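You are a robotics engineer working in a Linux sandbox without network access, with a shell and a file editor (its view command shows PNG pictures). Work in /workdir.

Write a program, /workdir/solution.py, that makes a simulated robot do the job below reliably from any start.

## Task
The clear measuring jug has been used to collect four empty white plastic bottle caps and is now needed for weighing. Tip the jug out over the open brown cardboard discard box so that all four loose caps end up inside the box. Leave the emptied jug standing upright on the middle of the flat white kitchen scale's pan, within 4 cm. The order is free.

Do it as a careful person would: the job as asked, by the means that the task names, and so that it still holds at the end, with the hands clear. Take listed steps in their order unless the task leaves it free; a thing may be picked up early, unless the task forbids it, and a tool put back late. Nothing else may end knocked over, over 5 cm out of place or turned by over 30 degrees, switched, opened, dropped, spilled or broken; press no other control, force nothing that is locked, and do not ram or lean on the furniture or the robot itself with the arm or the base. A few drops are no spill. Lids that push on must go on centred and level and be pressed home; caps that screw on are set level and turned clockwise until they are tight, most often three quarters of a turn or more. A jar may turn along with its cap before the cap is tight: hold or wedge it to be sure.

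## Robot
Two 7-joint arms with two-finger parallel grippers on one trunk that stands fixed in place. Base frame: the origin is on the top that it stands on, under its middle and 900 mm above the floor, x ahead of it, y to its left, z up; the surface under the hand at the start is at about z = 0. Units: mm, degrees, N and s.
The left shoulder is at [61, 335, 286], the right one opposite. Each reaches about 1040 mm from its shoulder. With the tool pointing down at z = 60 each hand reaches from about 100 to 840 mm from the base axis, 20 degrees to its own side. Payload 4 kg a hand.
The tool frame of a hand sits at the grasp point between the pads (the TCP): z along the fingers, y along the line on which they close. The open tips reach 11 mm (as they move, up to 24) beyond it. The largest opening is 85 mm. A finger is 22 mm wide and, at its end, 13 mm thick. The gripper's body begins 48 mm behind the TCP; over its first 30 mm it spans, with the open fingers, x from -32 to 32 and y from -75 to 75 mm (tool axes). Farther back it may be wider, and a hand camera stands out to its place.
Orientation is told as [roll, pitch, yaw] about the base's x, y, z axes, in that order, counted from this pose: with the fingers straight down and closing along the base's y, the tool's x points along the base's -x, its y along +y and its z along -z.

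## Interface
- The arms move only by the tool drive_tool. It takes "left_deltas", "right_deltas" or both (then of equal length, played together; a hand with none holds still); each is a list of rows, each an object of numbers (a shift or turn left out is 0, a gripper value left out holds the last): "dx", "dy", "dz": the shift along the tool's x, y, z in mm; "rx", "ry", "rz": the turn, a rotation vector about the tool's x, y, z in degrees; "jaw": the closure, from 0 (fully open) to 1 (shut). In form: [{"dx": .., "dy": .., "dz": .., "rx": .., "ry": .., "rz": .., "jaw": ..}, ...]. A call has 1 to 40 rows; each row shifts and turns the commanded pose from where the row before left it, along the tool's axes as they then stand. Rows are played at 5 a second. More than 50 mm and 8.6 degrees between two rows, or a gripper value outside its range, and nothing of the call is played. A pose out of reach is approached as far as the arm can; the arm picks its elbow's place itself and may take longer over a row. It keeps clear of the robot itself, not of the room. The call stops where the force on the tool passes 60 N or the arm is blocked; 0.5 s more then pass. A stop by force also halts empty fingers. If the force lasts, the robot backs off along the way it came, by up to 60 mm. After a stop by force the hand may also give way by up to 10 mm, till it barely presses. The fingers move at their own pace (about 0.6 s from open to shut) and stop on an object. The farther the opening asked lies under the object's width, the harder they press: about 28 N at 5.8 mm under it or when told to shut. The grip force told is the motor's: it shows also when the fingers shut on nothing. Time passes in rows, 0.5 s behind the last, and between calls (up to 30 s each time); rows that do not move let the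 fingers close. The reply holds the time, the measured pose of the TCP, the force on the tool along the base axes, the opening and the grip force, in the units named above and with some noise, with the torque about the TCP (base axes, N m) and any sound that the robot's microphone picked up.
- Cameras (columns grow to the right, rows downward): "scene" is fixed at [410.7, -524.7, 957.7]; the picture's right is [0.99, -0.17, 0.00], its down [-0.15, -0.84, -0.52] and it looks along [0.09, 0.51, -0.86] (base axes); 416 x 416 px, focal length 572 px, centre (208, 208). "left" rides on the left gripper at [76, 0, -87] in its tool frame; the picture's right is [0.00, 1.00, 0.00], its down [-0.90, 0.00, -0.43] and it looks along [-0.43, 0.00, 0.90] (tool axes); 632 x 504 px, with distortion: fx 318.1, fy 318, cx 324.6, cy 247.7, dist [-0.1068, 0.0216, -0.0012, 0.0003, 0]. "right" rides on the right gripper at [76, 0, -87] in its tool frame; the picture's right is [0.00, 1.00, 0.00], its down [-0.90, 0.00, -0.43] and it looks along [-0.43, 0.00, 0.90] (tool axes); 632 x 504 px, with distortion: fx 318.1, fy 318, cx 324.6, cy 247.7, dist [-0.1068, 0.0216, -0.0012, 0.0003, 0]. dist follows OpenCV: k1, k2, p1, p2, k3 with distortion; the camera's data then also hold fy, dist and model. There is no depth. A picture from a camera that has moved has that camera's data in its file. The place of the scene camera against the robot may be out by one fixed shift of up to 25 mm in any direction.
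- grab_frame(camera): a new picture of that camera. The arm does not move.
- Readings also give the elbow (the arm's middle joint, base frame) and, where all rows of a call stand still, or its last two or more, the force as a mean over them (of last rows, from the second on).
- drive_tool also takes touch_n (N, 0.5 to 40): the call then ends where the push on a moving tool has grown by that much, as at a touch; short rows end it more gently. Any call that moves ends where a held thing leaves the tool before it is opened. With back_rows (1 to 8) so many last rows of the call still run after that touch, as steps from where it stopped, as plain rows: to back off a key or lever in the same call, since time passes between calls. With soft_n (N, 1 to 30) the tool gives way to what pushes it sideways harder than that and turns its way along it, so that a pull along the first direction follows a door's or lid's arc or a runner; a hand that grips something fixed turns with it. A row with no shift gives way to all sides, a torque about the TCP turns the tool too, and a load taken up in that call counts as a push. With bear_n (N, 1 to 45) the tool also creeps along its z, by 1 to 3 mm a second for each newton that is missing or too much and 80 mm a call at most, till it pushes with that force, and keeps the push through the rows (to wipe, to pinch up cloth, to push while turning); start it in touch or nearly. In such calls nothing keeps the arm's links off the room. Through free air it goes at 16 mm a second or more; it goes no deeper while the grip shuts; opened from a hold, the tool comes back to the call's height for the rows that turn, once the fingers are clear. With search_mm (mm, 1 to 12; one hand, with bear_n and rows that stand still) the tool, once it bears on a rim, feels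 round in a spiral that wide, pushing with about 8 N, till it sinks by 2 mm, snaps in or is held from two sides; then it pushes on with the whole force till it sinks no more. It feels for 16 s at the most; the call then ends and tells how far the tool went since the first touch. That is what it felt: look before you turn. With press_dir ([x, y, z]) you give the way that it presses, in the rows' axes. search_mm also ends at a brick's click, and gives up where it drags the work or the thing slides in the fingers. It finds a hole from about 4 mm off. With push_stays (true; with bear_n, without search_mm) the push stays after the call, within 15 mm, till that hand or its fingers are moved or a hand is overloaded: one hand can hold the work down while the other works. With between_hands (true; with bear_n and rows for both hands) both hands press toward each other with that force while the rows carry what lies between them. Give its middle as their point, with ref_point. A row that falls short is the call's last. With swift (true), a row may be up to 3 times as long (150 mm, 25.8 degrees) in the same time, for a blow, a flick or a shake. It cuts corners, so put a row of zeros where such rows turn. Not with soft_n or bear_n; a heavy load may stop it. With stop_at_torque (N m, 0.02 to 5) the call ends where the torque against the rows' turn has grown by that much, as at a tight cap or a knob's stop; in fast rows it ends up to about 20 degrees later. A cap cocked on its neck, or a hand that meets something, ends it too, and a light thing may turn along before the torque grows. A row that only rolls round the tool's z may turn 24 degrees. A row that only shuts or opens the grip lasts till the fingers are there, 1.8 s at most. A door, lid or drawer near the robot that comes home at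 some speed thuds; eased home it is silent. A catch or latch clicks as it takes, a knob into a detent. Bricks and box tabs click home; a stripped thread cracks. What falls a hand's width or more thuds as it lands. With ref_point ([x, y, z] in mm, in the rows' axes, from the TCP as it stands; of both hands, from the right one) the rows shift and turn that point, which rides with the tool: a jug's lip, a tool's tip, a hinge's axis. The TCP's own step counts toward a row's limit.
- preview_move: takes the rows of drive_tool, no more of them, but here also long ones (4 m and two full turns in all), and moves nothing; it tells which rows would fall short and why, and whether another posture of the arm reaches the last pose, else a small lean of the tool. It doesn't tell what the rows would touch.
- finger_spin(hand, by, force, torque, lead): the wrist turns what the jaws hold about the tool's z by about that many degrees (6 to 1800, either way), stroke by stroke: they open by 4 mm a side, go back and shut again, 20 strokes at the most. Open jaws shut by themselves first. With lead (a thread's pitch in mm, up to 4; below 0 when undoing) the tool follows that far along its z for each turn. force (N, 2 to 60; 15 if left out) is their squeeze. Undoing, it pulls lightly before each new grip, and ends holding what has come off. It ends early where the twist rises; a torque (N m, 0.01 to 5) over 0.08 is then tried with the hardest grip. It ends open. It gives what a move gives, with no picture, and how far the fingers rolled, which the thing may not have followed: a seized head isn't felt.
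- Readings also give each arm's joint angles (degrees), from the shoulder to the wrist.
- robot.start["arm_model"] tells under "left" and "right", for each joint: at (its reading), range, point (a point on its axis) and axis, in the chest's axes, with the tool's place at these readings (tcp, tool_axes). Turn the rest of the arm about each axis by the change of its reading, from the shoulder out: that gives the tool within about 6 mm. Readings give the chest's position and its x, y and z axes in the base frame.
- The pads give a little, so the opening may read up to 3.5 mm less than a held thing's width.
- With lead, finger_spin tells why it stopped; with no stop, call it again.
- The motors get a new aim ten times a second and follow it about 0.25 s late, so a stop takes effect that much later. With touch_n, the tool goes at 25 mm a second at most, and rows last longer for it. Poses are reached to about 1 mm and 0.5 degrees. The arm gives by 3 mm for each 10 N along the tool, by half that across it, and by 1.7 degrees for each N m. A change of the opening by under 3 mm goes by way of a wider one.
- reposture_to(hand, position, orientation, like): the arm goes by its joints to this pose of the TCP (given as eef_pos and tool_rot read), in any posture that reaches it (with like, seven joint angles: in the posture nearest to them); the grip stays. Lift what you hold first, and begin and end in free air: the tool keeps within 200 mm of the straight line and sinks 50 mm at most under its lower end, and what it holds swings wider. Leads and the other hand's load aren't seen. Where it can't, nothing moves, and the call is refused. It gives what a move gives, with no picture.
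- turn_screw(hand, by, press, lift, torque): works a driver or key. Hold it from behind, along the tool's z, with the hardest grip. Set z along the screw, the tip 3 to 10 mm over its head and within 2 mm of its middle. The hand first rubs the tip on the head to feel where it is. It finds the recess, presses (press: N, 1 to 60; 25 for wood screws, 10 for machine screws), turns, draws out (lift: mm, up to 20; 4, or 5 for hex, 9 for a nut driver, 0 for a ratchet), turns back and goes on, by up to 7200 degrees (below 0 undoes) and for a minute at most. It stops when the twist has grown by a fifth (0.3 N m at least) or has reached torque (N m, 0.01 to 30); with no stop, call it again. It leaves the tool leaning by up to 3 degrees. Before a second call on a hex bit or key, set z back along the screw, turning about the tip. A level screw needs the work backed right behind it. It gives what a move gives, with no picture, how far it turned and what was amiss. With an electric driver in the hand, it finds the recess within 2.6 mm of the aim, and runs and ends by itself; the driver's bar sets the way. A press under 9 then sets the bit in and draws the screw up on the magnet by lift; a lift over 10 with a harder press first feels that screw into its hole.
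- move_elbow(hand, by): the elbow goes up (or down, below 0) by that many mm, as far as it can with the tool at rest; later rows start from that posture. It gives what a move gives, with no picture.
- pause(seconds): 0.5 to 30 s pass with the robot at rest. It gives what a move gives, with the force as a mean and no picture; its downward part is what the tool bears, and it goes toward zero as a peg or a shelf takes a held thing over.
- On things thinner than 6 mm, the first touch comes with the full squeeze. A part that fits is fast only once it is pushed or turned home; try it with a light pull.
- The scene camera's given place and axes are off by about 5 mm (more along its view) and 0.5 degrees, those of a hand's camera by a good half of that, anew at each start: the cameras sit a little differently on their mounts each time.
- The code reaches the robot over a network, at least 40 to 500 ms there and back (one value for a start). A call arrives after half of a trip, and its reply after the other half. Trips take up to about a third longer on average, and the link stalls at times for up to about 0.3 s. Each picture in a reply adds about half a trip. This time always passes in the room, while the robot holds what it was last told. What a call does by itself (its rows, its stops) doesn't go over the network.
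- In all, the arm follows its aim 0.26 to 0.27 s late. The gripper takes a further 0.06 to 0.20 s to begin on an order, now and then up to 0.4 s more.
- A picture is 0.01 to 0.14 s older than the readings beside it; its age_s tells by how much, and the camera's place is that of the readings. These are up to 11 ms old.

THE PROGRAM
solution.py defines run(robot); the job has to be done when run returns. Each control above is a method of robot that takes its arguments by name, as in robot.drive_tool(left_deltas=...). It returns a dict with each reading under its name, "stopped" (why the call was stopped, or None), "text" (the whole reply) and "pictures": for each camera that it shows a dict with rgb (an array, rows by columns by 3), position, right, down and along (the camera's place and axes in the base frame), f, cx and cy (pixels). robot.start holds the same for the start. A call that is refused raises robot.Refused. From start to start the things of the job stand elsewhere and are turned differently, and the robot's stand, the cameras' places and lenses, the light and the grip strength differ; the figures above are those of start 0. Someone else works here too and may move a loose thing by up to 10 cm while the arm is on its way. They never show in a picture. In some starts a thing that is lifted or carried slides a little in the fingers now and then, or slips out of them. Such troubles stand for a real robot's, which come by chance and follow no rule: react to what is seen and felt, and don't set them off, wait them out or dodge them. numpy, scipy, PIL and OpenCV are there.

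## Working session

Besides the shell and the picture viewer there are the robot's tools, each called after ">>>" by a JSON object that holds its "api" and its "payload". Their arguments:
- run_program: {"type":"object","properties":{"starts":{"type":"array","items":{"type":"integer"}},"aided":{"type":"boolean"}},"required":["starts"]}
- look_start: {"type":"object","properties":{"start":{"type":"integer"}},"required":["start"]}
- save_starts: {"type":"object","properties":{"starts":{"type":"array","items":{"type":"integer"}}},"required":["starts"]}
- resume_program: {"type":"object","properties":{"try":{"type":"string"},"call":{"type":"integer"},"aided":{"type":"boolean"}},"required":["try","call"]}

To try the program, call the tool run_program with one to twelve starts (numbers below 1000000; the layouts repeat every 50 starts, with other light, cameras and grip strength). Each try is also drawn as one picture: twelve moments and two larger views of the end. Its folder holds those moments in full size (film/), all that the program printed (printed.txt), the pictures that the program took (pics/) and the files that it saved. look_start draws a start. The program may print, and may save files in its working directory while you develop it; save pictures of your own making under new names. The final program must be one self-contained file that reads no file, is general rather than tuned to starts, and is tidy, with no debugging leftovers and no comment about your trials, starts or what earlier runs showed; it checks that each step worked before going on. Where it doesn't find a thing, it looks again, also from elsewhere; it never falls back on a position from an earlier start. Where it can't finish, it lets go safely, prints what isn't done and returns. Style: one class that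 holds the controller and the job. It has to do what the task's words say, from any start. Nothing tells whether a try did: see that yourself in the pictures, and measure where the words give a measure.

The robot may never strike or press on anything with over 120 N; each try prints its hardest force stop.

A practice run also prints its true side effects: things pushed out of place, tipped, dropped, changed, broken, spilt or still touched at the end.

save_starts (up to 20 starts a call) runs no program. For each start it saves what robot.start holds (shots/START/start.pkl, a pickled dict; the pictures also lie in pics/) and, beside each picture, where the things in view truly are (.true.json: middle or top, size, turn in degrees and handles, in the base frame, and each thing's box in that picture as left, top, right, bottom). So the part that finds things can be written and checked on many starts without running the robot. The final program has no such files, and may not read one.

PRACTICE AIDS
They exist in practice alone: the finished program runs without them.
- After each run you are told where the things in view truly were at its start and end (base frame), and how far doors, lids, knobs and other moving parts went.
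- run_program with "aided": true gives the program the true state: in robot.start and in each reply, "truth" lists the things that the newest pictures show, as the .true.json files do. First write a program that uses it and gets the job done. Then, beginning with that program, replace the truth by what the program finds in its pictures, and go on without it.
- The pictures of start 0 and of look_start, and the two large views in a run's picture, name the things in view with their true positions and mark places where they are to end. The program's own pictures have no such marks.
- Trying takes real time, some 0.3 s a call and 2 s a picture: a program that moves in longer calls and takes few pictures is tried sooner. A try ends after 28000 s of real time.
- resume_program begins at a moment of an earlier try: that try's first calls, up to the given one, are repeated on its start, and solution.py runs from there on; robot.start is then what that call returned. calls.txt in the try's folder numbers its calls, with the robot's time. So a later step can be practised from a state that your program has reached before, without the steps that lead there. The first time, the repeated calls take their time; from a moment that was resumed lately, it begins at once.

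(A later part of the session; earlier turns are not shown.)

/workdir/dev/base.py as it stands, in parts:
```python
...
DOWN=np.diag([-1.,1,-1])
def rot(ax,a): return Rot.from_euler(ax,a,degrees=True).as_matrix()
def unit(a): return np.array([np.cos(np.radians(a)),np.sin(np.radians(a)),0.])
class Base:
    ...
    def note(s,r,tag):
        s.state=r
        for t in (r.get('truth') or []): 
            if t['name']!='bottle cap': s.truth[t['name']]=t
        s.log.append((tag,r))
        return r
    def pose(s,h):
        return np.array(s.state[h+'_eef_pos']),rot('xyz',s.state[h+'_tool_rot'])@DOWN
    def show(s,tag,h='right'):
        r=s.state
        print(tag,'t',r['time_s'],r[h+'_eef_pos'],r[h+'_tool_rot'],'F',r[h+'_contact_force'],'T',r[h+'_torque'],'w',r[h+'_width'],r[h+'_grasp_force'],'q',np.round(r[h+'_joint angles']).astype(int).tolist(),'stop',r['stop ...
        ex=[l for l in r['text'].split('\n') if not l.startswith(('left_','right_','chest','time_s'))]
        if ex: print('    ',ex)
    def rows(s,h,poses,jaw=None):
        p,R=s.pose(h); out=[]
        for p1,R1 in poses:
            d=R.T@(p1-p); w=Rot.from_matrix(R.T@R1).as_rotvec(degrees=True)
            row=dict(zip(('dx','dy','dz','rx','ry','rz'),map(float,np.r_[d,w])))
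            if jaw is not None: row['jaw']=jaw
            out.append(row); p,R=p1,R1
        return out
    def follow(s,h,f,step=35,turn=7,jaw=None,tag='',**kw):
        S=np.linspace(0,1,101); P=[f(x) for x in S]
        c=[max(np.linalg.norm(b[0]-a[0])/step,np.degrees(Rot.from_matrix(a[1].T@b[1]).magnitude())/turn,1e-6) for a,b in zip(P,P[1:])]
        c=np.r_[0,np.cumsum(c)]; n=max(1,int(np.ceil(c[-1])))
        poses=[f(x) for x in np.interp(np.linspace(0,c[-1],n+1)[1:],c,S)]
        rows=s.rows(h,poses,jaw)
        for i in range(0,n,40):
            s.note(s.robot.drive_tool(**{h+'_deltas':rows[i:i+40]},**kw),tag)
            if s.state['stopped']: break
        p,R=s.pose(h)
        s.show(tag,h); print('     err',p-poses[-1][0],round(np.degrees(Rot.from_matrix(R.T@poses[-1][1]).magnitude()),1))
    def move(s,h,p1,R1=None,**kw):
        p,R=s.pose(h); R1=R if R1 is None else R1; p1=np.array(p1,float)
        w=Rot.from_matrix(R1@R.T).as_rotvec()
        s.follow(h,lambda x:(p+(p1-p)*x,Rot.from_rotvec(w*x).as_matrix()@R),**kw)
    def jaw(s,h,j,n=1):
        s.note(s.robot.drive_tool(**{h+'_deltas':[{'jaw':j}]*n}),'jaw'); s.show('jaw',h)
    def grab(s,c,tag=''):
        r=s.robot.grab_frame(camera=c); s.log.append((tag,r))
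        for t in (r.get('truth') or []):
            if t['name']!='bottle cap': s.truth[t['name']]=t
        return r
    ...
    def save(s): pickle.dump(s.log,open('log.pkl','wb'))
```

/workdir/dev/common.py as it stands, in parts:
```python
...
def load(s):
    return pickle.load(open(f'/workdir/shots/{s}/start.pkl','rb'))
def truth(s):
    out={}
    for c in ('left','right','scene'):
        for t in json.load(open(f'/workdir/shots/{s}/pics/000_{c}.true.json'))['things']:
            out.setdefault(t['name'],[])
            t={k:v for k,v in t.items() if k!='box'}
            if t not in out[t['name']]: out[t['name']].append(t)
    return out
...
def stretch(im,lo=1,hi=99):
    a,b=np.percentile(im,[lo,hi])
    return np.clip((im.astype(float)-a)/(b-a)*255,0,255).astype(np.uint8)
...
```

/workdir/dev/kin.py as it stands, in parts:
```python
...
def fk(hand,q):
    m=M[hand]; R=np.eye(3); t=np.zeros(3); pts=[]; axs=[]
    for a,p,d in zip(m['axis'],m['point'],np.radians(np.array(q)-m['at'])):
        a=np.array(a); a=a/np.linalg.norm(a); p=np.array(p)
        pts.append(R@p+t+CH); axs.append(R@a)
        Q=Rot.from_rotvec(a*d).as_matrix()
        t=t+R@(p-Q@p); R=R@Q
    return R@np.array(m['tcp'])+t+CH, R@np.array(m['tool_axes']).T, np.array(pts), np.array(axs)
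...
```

>>> {"api": "run_program", "payload": {"starts": [0], "aided": true}}

```text
start 0: the program ran to its end; ended at 53 s after 33 calls; force stops 0; side effects: none; picture: runs/003_start0/film.png
truly, at the start (base frame, mm): measuring jug middle [557.0, -64.0, 73.0], turned -171.0 degrees; delivery carton middle [369.0, 186.0, 75.0], turned -92.0 degrees; kitchen scale pan top [448.0, -255.0, 18.0], turned -90.0 degrees; bottle cap middle [587.0, -40.0, 12.0], turned -79.0 degrees; bottle cap middle [593.0, -78.0, 12.0], turned -83.0 degrees; bottle cap middle [548.0, -46.0, 12.0], turned -83.0 degrees; bottle cap middle [555.0, -84.0, 12.0], turned -80.0 degrees; bottle cap middle [445.0, 425.0, 196.0], turned -80.0 degrees; bottle cap middle [444.0, -403.0, 190.0], turned -93.0 degrees; bottle cap middle [524.0, 428.0, 196.0], turned -110.0 degrees; bottle cap middle [515.0, -397.0, 190.0], turned -90.0 degrees; bottle cap middle [440.0, 512.0, 196.0], turned -95.0 degrees; mint water bottle middle [445.0, 425.0, 101.0], turned -80.0 degrees; bottle cap middle [604.0, 432.0, 196.0], turned -60.0 degrees; clear ticket flap middle [233.0, 45.0, -3.0], turned to -0.0 degrees (shut 0.0, open 105.0); bottle cap middle [442.0, -502.0, 190.0], turned -92.0 degrees
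truly, at the end (base frame, mm): measuring jug middle [463.0, -249.0, 91.0], turned 12.0 degrees; delivery carton middle [369.0, 186.0, 75.0], turned -92.0 degrees; kitchen scale pan top [448.0, -255.0, 18.0], turned -90.0 degrees; bottle cap middle [370.0, 125.0, 24.0], turned -101.0 degrees; bottle cap middle [304.0, 146.0, 25.0], turned 109.0 degrees; bottle cap middle [320.0, 89.0, 14.0], turned -64.0 degrees; bottle cap middle [356.0, 104.0, 14.0], turned 65.0 degrees; bottle cap middle [444.0, -403.0, 190.0], turned -93.0 degrees; bottle cap middle [515.0, -397.0, 190.0], turned -90.0 degrees; bottle cap middle [588.0, -406.0, 190.0], turned -88.0 degrees; bottle cap middle [445.0, 425.0, 196.0], turned -80.0 degrees; kitchen scale middle [430.0, -255.0, 9.0], turned -90.0 degrees; green tea bottle middle [444.0, -403.0, 97.0], turned -93.0 degrees; green tea bottle middle [515.0, -397.0, 97.0], turned -90.0 degrees; bottle cap middle [440.0, 512.0, 196.0], turned -95.0 degrees; kitchen scale tare button middle [344.0, -310.0, 19.0], slid to -0.0 (shut 0.0, open 2.0)
truly, parts that move: clear ticket flap turns from 0 (shut) to 105 (open) degrees: -0 at the start, -0 to -0 on the way, -0 at the end; kitchen scale tare button slides from 0 (shut) to 2 (open) mm: -0 at the start, -0 to -0 on the way, -0 at the end
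-123, 117, 133] stop None pics []
     ["right joints allow a turn about the tool's z of: [340.0, -40.0]", 'the left forearm leant on something, up to 13 N', 'stops so far: 1']
     err [-0.4 -0.1  1.6] 0.1
back t 43.4 [393.8, 253.3, 382.5] [-59.9, 0.3, 159.6] F [-0.2, 0.1, -2.5] T [-0.05, 0.05, 0.03] w 3.5 23.7 q [26, 23, -39, 99, -159, -4, 85] stop None pics []
     ["right joints allow a turn about the tool's z of: [270.0, -140.0]", 'the left forearm leant on something, up to 15 N', 'stops so far: 1']
     err [ 0.3  0.1 -1.3] 0.5
toscale t 46.9 [470.0, -198.0, 331.4] [-0.3, -0.4, 160.3] F [0.0, -0.6, -1.2] T [0.08, -0.03, 0.02] w 3.5 24.3 q [-25, 33, -74, 81, -149, -89, 114] stop None pics []
     ["right joints allow a turn about the tool's z of: [310.0, -90.0]", 'the left forearm leant on something, up to 13 N', 'stops so far: 1']
     err [ 2.5  3.4 -1.6] 0.6
over t 48.5 [447.4, -200.9, 168.5] [0.1, 0.0, 179.8] F [-0.7, 1.0, -1.3] T [0.1, -0.02, 0.01] w 3.5 24.8 q [-25, 43, -71, 104, -135, -67, 118] stop None pics []
     ["right joints allow a turn about the tool's z of: [330.0, -80.0]", 'the left forearm leant on something, up to 13 N', 'stops so far: 1']
     err [-0.6 -2.9  0.5] 0.2
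set t 50.2 [448.9, -200.5, 154.0] [0.4, 0.1, 179.9] F [-0.1, 0.3, -0.8] T [0.0, 0.04, 0.0] w 3.5 24.3 q [-24, 44, -70, 105, -134, -65, 117] stop stopped in row 5 (right hand): the force on the tool changed by as much as was asked; the commanded pose now lies on the row's line, as far along as the tool got pics []
     ["right joints allow a turn about the tool's z of: [330.0, -80.0]", 'the left forearm leant on something, up to 13 N', 'stops so far: 1', "stopped in row 5 (right hand): the force on the tool changed by as much as was asked; the commanded pose now lies on the row's line, as far along as the tool got"]
     err [ 0.9 -2.5 21. ] 0.4
jaw t 51.6 [449.2, -200.4, 154.2] [0.4, 0.2, 179.9] F [0.5, -0.7, 0.8] T [-0.03, 0.03, 0.02] w 55.5 0.1 q [-24, 44, -70, 105, -134, -65, 117] stop None pics []
     ["right joints allow a turn about the tool's z of: [330.0, -80.0]", 'the left forearm leant on something, up to 6 N', 'stops so far: 1']
away t 53.1 [446.5, -199.1, 277.7] [0.0, 0.0, 179.9] F [-0.5, -0.3, -0.6] T [0.02, 0.01, 0.0] w 55.5 0.1 q [-28, 36, -79, 92, -144, -82, 126] stop None pics []
     ["right joints allow a turn about the tool's z of: [330.0, -80.0]", 'the left forearm leant on something, up to 7 N', 'stops so far: 1']
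     err [-1.5 -1.1 -0.3] 0.1
```

```bash
cd /workdir/runs/003_start0; ls . pics film; grep -v "joints allow.*\]\"\]$" printed.txt | cut -c1-260 | head -70; cat calls.txt | head -5 | cut -c1-200
```

```text
.:
calls.txt
film
film.png
log.pkl
pics
printed.txt
solution.py

film:
00_0s.png
01_5s.png
02_11s.png
03_11s.png
04_16s.png
05_28s.png
06_33s.png
07_39s.png
08_47s.png
09_47s.png
10_53s.png
11_53s.png

pics:
000_left.json
000_left.png
000_right.json
000_right.png
000_scene.json
000_scene.png
004_right.json
004_right.png
013_left.json
013_left.png
017_left.json
017_left.png
019_left.json
019_left.png
022_left.json
022_left.png
024_left.json
024_left.png
026_left.json
026_left.png
028_left.json
028_left.png
031_left.json
031_left.png
033_left.json
033_left.png
park t 5.1 [354.7, 366.0, 442.7] [-44.7, 13.0, 1.7] F [0.1, -1.2, 0.5] T [0.02, 0.0, 0.04] w 85.2 0.1 q [-75, 59, -116, 80, 13, 103, 137] stop stopped in row 9 (left hand): the arm was blocked (forearm on something outside); the commanded pose is now the measu
     ["left joints allow a turn about the tool's z of: [70.0, -360.0]", 'the left forearm leant on something, up to 41 N', 'stops so far: 1', 'stopped in row 9 (left hand): the arm was blocked (forearm on something outside); the commanded pose is now the measu
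     err [ -6.3 -44.1  -8.4] 10.5
above t 7.8 [570.4, -63.4, 258.6] [0.0, 0.1, 0.0] F [0.0, 0.3, 1.2] T [0.01, 0.04, -0.03] w 85.2 0.0 q [30, 39, 6, 59, -4, 82, 155] stop None pics []
     ["right joints allow a turn about the tool's z of: [360.0, -30.0]", 'the left forearm leant on something, up to 13 N', 'stops so far: 1']
     err [-0.9 -1.7 -1.4] 0.1
dict_keys(['stopped', 'text', 'taken', 'truth', 'pictures']) taken
[571.3 -61.7   0. ]
pre t 9.2 [571.3, -116.6, 190.5] [0.1, 0.1, 0.0] F [0.2, 0.8, 0.4] T [0.01, 0.0, 0.02] w 55.3 0.0 q [26, 38, 7, 73, -5, 69, 161] stop None pics []
     ["right joints allow a turn about the tool's z of: [360.0, -50.0]", 'the left forearm leant on something, up to 13 N', 'stops so far: 1']
     err [-0.   2.1  0.5] 0.1
down t 10.9 [570.7, -120.2, 130.4] [-0.1, -0.3, 0.1] F [-1.1, -0.3, 0.2] T [0.01, 0.01, 0.03] w 55.3 0.0 q [26, 42, 6, 79, -4, 59, 161] stop None pics []
     ["right joints allow a turn about the tool's z of: [360.0, -60.0]", 'the left forearm leant on something, up to 12 N', 'stops so far: 1']
     err [-0.6 -1.5  0.4] 0.3
tare t 13.5 [570.6, -120.3, 130.8] [-0.1, -0.3, 0.1] F [0.7, -0.5, 0.5] T [0.0, 0.01, 0.0] w 55.3 0.0 q [26, 42, 6, 79, -4, 59, 161] stop None pics []
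     ['the left forearm leant on something, up to 12 N', 'stops so far: 1']
jaw t 14.9 [571.5, -118.6, 133.3] [1.1, -0.5, 0.0] F [0.2, 0.4, 4.5] T [0.57, 0.02, -0.01] w 4.2 24.3 q [25, 41, 5, 79, -5, 59, 162] stop None pics []
     ["right joints allow a turn about the tool's z of: [360.0, -60.0]", 'the left forearm leant on something, up to 12 N', 'stops so far: 1']
lift t 16.2 [570.6, -118.9, 159.0] [-1.1, 0.3, 0.0] F [1.0, -0.1, -2.2] T [-0.04, 0.0, -0.01] w 3.5 24.2 q [26, 40, 6, 76, -3, 65, 160] stop None pics []
     ["right joints allow a turn about the tool's z of: [360.0, -50.0]", 'the left forearm leant on something, up to 12 N', 'stops so far: 1']
     err [-0.7 -0.2 -1. ] 1.1
weigh t 18.8 [570.6, -118.8, 158.6] [-1.1, 0.3, 0.0] F [0.1, 0.1, -1.9] T [-0.09, 0.0, 0.0] w 3.5 24.5 q [26, 40, 6, 76, -3, 65, 160] stop None pics []
     ['the left forearm leant on something, up to 12 N', 'stops so far: 1']
up t 21.0 [399.8, -88.6, 331.2] [-0.1, 0.1, 0.1] F [0.8, 0.2, -1.9] T [-0.07, 0.0, 0.01] w 3.5 24.1 q [38, 15, 3, 85, -1, 81, 146] stop None pics []
     ["right joints allow a turn about the tool's z of: [360.0, -30.0]", 'the left forearm leant on something, up to 14 N', 'stops so far: 1']
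     err [-0.2 -1.6  1.2] 0.2
yaw t 27.5 [422.0, 24.5, 329.2] [0.0, 0.4, 160.0] F [-0.1, 0.1, -2.0] T [0.05, -0.04, 0.02] w 3.5 24.4 q [64, 29, 35, 68, -16, 88, -52] stop None pics []
     ["right joints allow a turn about the tool's z of: [150.0, -250.0]", 'the left forearm leant on something, up to 13 N', 'stops so far: 1']
     err [ 2.5  0.9 -0.8] 0.4
go t 30.4 [395.9, 250.7, 384.4] [-59.9, -0.2, 159.8] F [-0.2, -0.1, -1.7] T [-0.06, 0.05, 0.0] w 3.5 24.4 q [53, 18, -1, 100, -76, 14, -6] stop None pics []
     ["right joints allow a turn about the tool's z of: [170.0, -320.0]", 'the left forearm leant on something, up to 13 N', 'stops so far: 1']
     err [ 2.4 -2.5  0.6] 0.3
tilt80 t 32.9 [378.9, 219.0, 375.9] [-80.3, -0.2, 160.2] F [0.9, 0.1, -1.3] T [-0.08, 0.01, -0.03] w 3.5 24.3 q [60, 21, 12, 122, -150, 48, 68] stop None pics []
     ["right joints allow a turn about the tool's z of: [290.0, -230.0]", 'the left forearm leant on something, up to 12 N', 'stops so far: 1']
     err [-2.1  0.  -0.1] 0.4
tilt90 t 34.3 [374.4, 201.0, 366.8] [-89.9, -0.1, 159.7] F [0.0, -0.2, -0.7] T [-0.08, 0.07, -0.03] w 3.5 24.2 q [58, 28, 12, 130, -157, 71, 76] stop None pics []
     ["right joints allow a turn about the tool's z of: [310.0, -210.0]", 'the left forearm leant on something, up to 12 N', 'stops so far: 1']
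     err [ 0.3  0.9 -0.2] 0.3
tilt100 t 35.9 [367.0, 180.8, 367.5] [-100.0, 0.3, 160.0] F [1.0, -0.9, -1.5] T [-0.12, 0.02, -0.01] w 3.5 24.5 q [56, 37, 11, 134, -159, 94, 80] stop None pics []
     ["right joints allow a turn about the tool's z of: [360.0, -160.0]", 'the left forearm leant on something, up to 12 N', 'stops so far: 1']
     err [-0.1  0.  -0.3] 0.3
tilt110 t 37.3 [361.2, 163.3, 364.5] [-110.2, 0.0, 160.0] F [0.5, -0.1, -2.0] T [-0.08, 0.04, -0.05] w 3.5 24.3 q [54, 47, 9, 135, -160, 114, 84] stop None pics []
     ["right joints allow a turn about the tool's z of: [360.0, -100.0]", 'the left forearm leant on something, up to 12 N', 'heard: thud', 'stops so far: 1']
     err [ 1.1  1.7 -0.6] 0.2
tilt120 t 38.8 [352.9, 142.2, 359.1] [-119.9, -0.3, 160.4] F [0.0, -0.9, -1.7] T [-0.1, 0.06, 0.05] w 3.5 24.0 q [29, 61, -24, 132, -140, 117, 117] stop None pics []
     ["right joints allow a turn about the tool's z of: [360.0, -60.0]", 'the left forearm leant on something, up to 12 N', 'heard: thud', 'stops so far: 1']
     err [-0.5 -1.   0.3] 0.5
tilt130 t 40.2 [346.8, 126.0, 350.9] [-130.0, 0.0, 159.9] F [-0.6, 0.8, -1.6] T [-0.14, 0.06, -0.01] w 3.5 23.9 q [22, 75, -34, 127, -123, 117, 133] stop None pics []
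     ["right joints allow a turn about the tool's z of: [340.0, -40.0]", 'the left forearm leant on something, up to 13 N', 'stops so far: 1']
     err [-0.4 -0.1  1.6] 0.1
back t 43.4 [393.8, 253.3, 382.5] [-59.9, 0.3, 159.6] F [-0.2, 0.1, -2.5] T [-0.05, 0.05, 0.03] w 3.5 23.7 q [26, 23, -39, 99, -159, -4, 85] stop None pics []
     ["right joints allow a turn about the tool's z of: [270.0, -140.0]", 'the left forearm leant on something, up to 15 N', 'stops so far: 1']
     err [ 0.3  0.1 -1.3] 0.5
toscale t 46.9 [470.0, -198.0, 331.4] [-0.3, -0.4, 160.3] F [0.0, -0.6, -1.2] T [0.08, -0.03, 0.02] w 3.5 24.3 q [-25, 33, -74, 81, -149, -89, 114] stop None pics []
     ["right joints allow a turn about the tool's z of: [310.0, -90.0]", 'the left forearm leant on something, up to 13 N', 'stops so far: 1']
     err [ 2.5  3.4 -1.6] 0.6
over t 48.5 [447.4, -200.9, 168.5] [0.1, 0.0, 179.8] F [-0.7, 1.0, -1.3] T [0.1, -0.02, 0.01] w 3.5 24.8 q [-25, 43, -71, 104, -135, -67, 118] stop None pics []
     ["right joints allow a turn about the tool's z of: [330.0, -80.0]", 'the left forearm leant on something, up to 13 N', 'stops so far: 1']
     err [-0.6 -2.9  0.5] 0.2
set t 50.2 [448.9, -200.5, 154.0] [0.4, 0.1, 179.9] F [-0.1, 0.3, -0.8] T [0.0, 0.04, 0.0] w 3.5 24.3 q [-24, 44, -70, 105, -134, -65, 117] stop stopped in row 5 (right hand): the force on the tool changed by as much as was asked; the commanded pose now lies o
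     ["right joints allow a turn about the tool's z of: [330.0, -80.0]", 'the left forearm leant on something, up to 13 N', 'stops so far: 1', "stopped in row 5 (right hand): the force on the tool changed by as much as was asked; the commanded pose now lies on
     err [ 0.9 -2.5 21. ] 0.4
jaw t 51.6 [449.2, -200.4, 154.2] [0.4, 0.2, 179.9] F [0.5, -0.7, 0.8] T [-0.03, 0.03, 0.02] w 55.5 0.1 q [-24, 44, -70, 105, -134, -65, 117] stop None pics []
     ["right joints allow a turn about the tool's z of: [330.0, -80.0]", 'the left forearm leant on something, up to 6 N', 'stops so far: 1']
away t 53.1 [446.5, -199.1, 277.7] [0.0, 0.0, 179.9] F [-0.5, -0.3, -0.6] T [0.02, 0.01, 0.0] w 55.5 0.1 q [-28, 36, -79, 92, -144, -82, 126] stop None pics []
     ["right joints allow a turn about the tool's z of: [330.0, -80.0]", 'the left forearm leant on something, up to 7 N', 'stops so far: 1']
     err [-1.5 -1.1 -0.3] 0.1
1 5.1 s drive_tool
2 7.8 s drive_tool
3 7.9 s grab_frame
4 9.2 s drive_tool
5 10.9 s drive_tool
```

View /workdir/runs/003_start0/film.png

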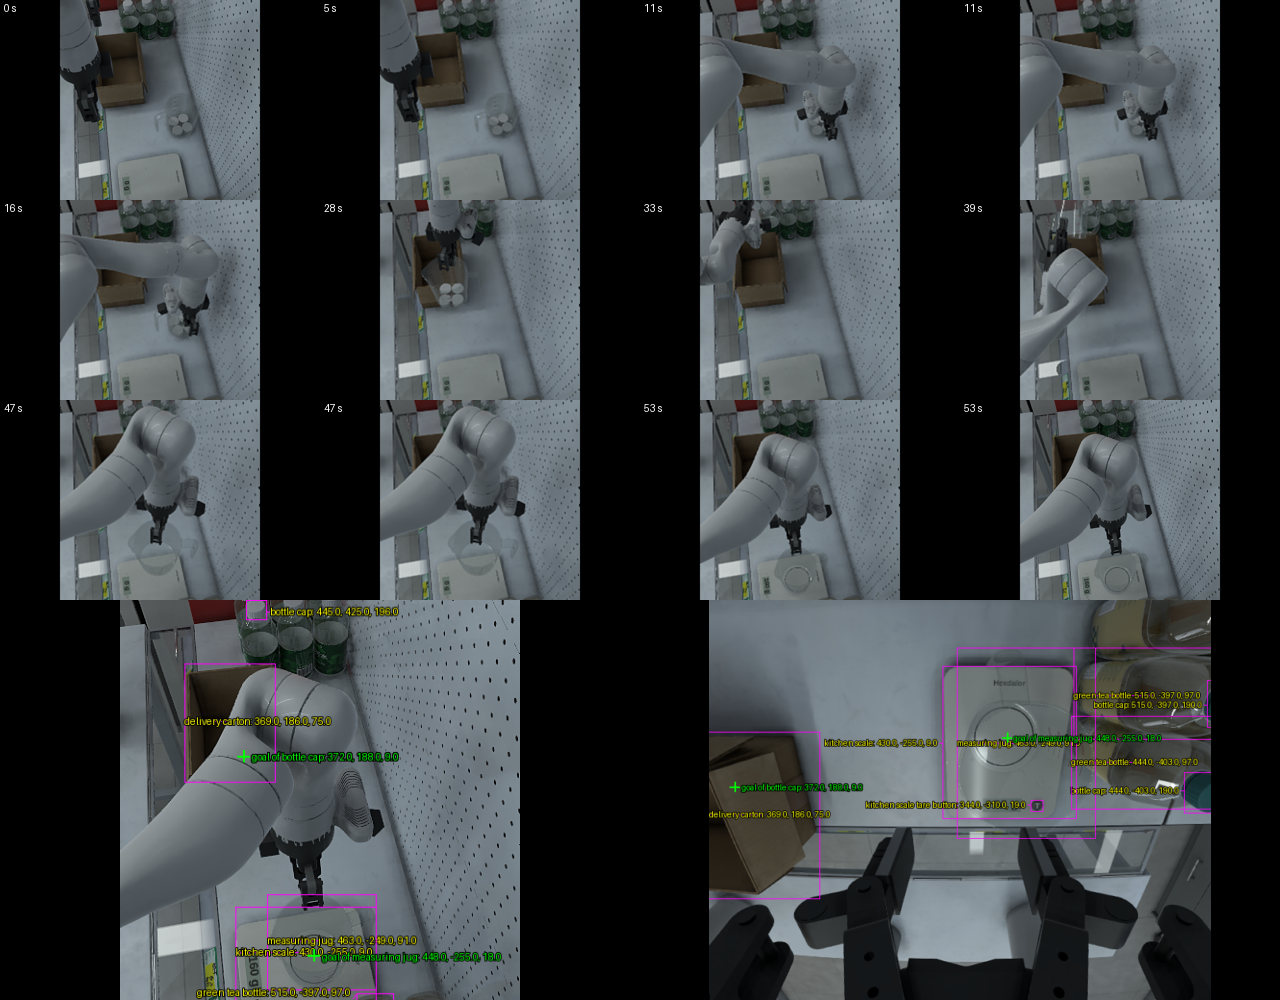

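```bash
cd /workdir/dev; python3 -c "
from kin import *
np.set_printoptions(precision=0,suppress=True)
L=pickle.load(open('../runs/003_start0/log.pkl','rb'))
r=L[1][1]; print(r['left_elbow'],fk('left',r['left_joint angles'])[2]); print(r['text'][-500:]); print(r.keys())
ims=[cv2.imread('../runs/003_start0/pics/%s.png'%n) for n in ('004_right','013_left','017_left','024_left','026_left','033_left')]
cv2.imwrite('z.png',np.vstack([np.hstack([stretch(i) for i in ims[:3]]),np.hstack([stretch(i) for i in ims[3:]])]))
"
```

```text
[138.6, 678.5, 507.5] [[ 60. 330. 158.]
 [ 55. 331. 286.]
 [ 94. 507. 395.]
 [137. 679. 508.]
 [309. 617. 608.]
 [398. 586. 657.]
 [374. 467. 541.]]
0]
right_width: 85.2
right_grasp_force: 0.0
right_joint angles: [34.3, -0.1, 5.7, 77.6, 0.0, 102.5, 151.5]
right_elbow: [65.7, -335.1, 706.2]
left joints allow a turn about the tool's z of: [70.0, -360.0]
the left forearm leant on something, up to 41 N
chest position: [-0.1, -0.1, 286.0]
chest axes: [[1.0, 0.0, 0.0], [0.0, 1.0, 0.0002], [0.0, -0.0002, 1.0]]
stops so far: 1
stopped in row 9 (left hand): the arm was blocked (forearm on something outside); the commanded pose is now the measured one
dict_keys(['stopped', 'text', 'time_s', 'left_eef_pos', 'left_tool_rot', 'left_contact_force', 'left_torque', 'left_width', 'left_grasp_force', 'left_joint angles', 'left_elbow', 'right_eef_pos', 'right_tool_rot', 'right_contact_force', 'right_torque', 'right_width', 'right_grasp_force', 'right_joint angles', 'right_elbow', "left joints allow a turn about the tool's z of", 'the left forearm leant on something, up to 41 N', 'chest position', 'chest axes', 'stops so far', 'stopped in row 9 (left hand)', 'truth', 'pictures'])
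```

View /workdir/dev/z.png

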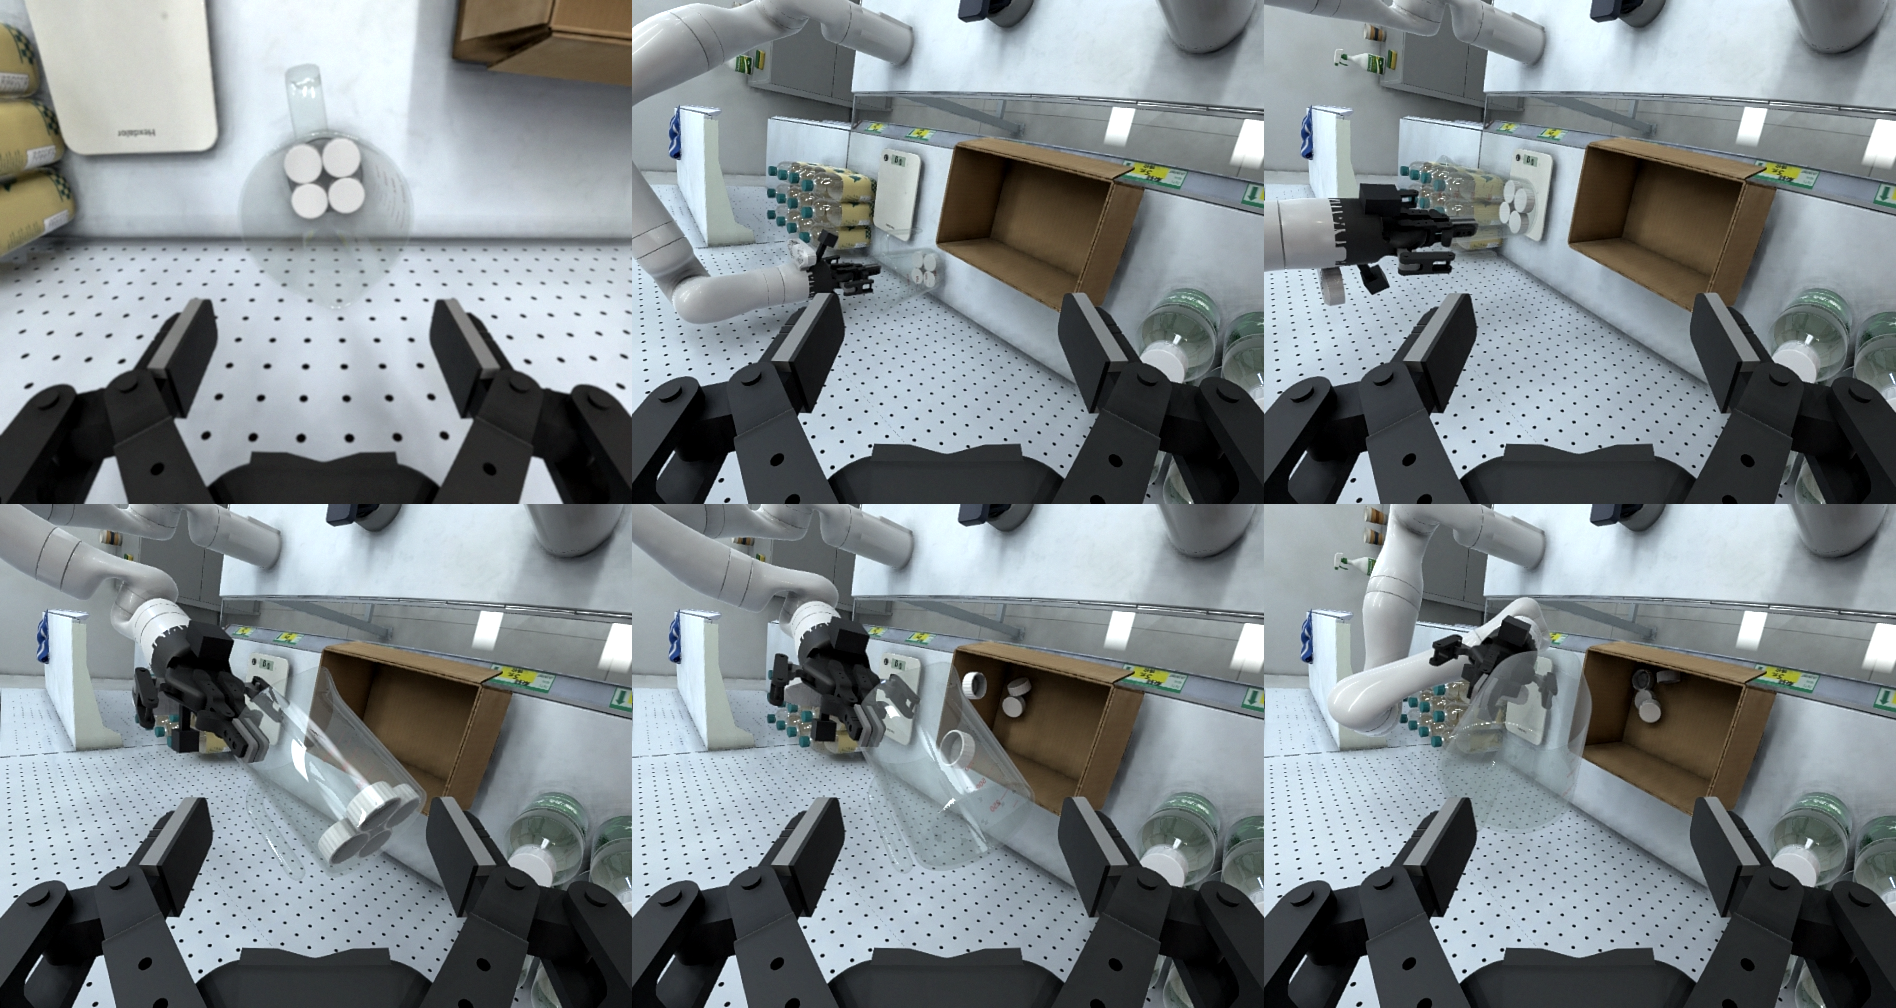

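```bash
cd /workdir; python3 - <<'E'
s=open('dev/base.py').read()
a=s.index("    def show("); b=s.index("    def rows(")
s=s[:a]+'''    def show(s,tag,h='right'):
        r=s.state
        ex=[l[:150] for l in r['text'].split('\\n') if not l.startswith(('left_','right_','chest','time_s','left joints','right joints','stops so'))]
        print(tag,'t',r['time_s'],np.round(r[h+'_eef_pos']).astype(int).tolist(),'Fz',r[h+'_contact_force'][2],'w',r[h+'_width'],r[h+'_grasp_force'],'q',np.round(r[h+'_joint angles']).astype(int).tolist(),'el',np.round(r[h+'_elbow']).astype(int).tolist(),*ex)
'''+s[b:]
s=s.replace("""s.show(tag,h); print('     err',p-poses[-1][0],round(np.degrees(Rot.from_matrix(R.T@poses[-1][1]).magnitude()),1))""",
"""s.show(tag,h); e=np.linalg.norm(p-poses[-1][0]); a=np.degrees(Rot.from_matrix(R.T@poses[-1][1]).magnitude())
        if e>5 or a>2: print('     ERR',p-poses[-1][0],round(a,1))""")
open('dev/base.py','w').write(s)
E
cat > dev/e2.py <<'E'
def run(robot):
    b=Base(robot)
    try: job(b)
    finally: b.save()
def job(b):
    robot=b.robot
    last={}
    def look(c,tag):
        r=b.grab(c,tag)
        for n in ('measuring jug','delivery carton','kitchen scale pan'):
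            t=b.truth[n]; v=np.array(t.get('centre',t.get('top')))
            if n=='measuring jug' and held[0]:
                p,R=b.pose('right'); seen=any(x['name']==n for x in r['truth'])
                print('   INHAND',tag,R.T@(v-p),t['tilt'],t['yaw'],'' if seen else 'unseen')
            elif n in last and np.linalg.norm(v-last[n][0])>3: print('   MOVED',tag,n,last[n],v,t['yaw'])
            last[n]=(v,t['yaw'])
    def axis():
        j=b.truth['measuring jug']; ax=np.array(j['centre'])-14.5*unit(j['yaw']); ax[2]=0
        return ax
    def lost():
        if b.state['right_width']<1.5 or 'left the' in (b.state['stopped'] or ''):
            print('   LOST'); look('right','lost'); b.note(robot.pause(seconds=2),'p'); b.show('after'); held[0]=False
            look('left','lost'); look('scene','lost'); print(b.truth['measuring jug']); return True
    held=[False]
    for n in ('measuring jug','delivery carton','kitchen scale pan'):
        t=b.truth[n]; last[n]=(np.array(t.get('centre',t.get('top'))),t['yaw'])
    b.move('left',[270,400,490],rot('z',-20)@DOWN,tag='park')
    look('left','park')
    for k in range(4):
        ax=axis()
        b.move('right',ax+[-15,-10,270],DOWN,tag='above'); look('right','above')
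        if np.linalg.norm(axis()-ax)>10: continue
        Rg=rot('x',4)@DOWN
        g=ax+[0,-57,122]
        b.move('right',g-70*Rg[:,2],Rg,jaw=0.4,tag='pre'); look('right','pre')
        if np.linalg.norm(axis()-ax)<5: break
    b.move('right',g,Rg,step=15,tag='down'); look('right','down')
    b.jaw('right',1.0); print(b.state['right_torque']); held[0]=True
    look('right','shut')
    b.move('right',g+[0,0,30],Rg,step=10,tag='lift')
    if lost(): return
    look('right','lift')
    # jug frame: origin at the middle of the mouth; grip toward -y
    G=np.array([0,-57,-23.])
    def at(c,yaw,t=0,az=0):
        Q=rot('z',az)@rot('y',-t)@rot('z',yaw-az)
        return c+Q@G,Q@Rg
    c0=ax+[0,0,175]; c1=np.array([min(ax[0],last['kitchen scale pan'][0][0]),ax[1]-20,330])
    b.follow('right',lambda x:at(c0+(c1-c0)*x,0),tag='up')
    if lost(): return
    look('right','up')
    az=75; Y=az-270
    b.follow('right',lambda x:at(c1,Y*x),tag='yaw')
    if lost(): return
    look('right','yaw'); look('left','yaw')
    box=last['delivery carton'][0]; h=unit(az)
    def mouth(t):
        lip=np.array([box[0],box[1],200+max(0,40+145*np.cos(np.radians(t)))])+35*h
        return lip+rot('z',az)@rot('y',-t)@[60,0,0]
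    b.follow('right',lambda x:at(c1+(mouth(60)-c1)*x,Y,60*x,az),tag='go')
    if lost(): return
    look('right','go'); look('left','go')
    box=last['delivery carton'][0]
    b.follow('right',lambda x:at(mouth(60+35*x),Y,60+35*x,az),tag='t95')
    if lost(): return
    b.follow('right',lambda x:at(mouth(95+30*x),Y,95+30*x,az),turn=2.5,tag='t125')
    if lost(): return
    look('right','poured');look('left','poured')
    b.follow('right',lambda x:at(mouth(125-65*x),Y,125-65*x,az),tag='back')
    if lost(): return
    pan=last['kitchen scale pan'][0]
    c2=pan+[0,10,320]
    b.follow('right',lambda x:at(mouth(60)+(c2-mouth(60))*x,Y+(-180-Y)*x,60-60*x,az),tag='toscale')
    if lost(): return
    look('right','toscale')
    pan=last['kitchen scale pan'][0]
    b.move('right',*at(pan+[0,0,145+25],-180),tag='over')
    if lost(): return
    look('right','over')
    b.move('right',*at(pan+[0,0,145-10],-180),step=4,touch_n=3,tag='set')
    look('right','set')
    b.jaw('right',0.45); held[0]=False
    p,R=b.pose('right')
    b.move('right',p-90*R[:,2],R,tag='away')
    look('right','away')
    b.move('left',[box[0]-20,box[1],330],DOWN,tag='check'); look('left','check')
    print('CAPS',[t['centre'] for t in b.log[-1][1]['truth'] if t['name']=='bottle cap' and t['centre'][2]<150],'box',box)
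E
cat dev/base.py dev/e2.py > solution.py
```

```text
(no output)
```

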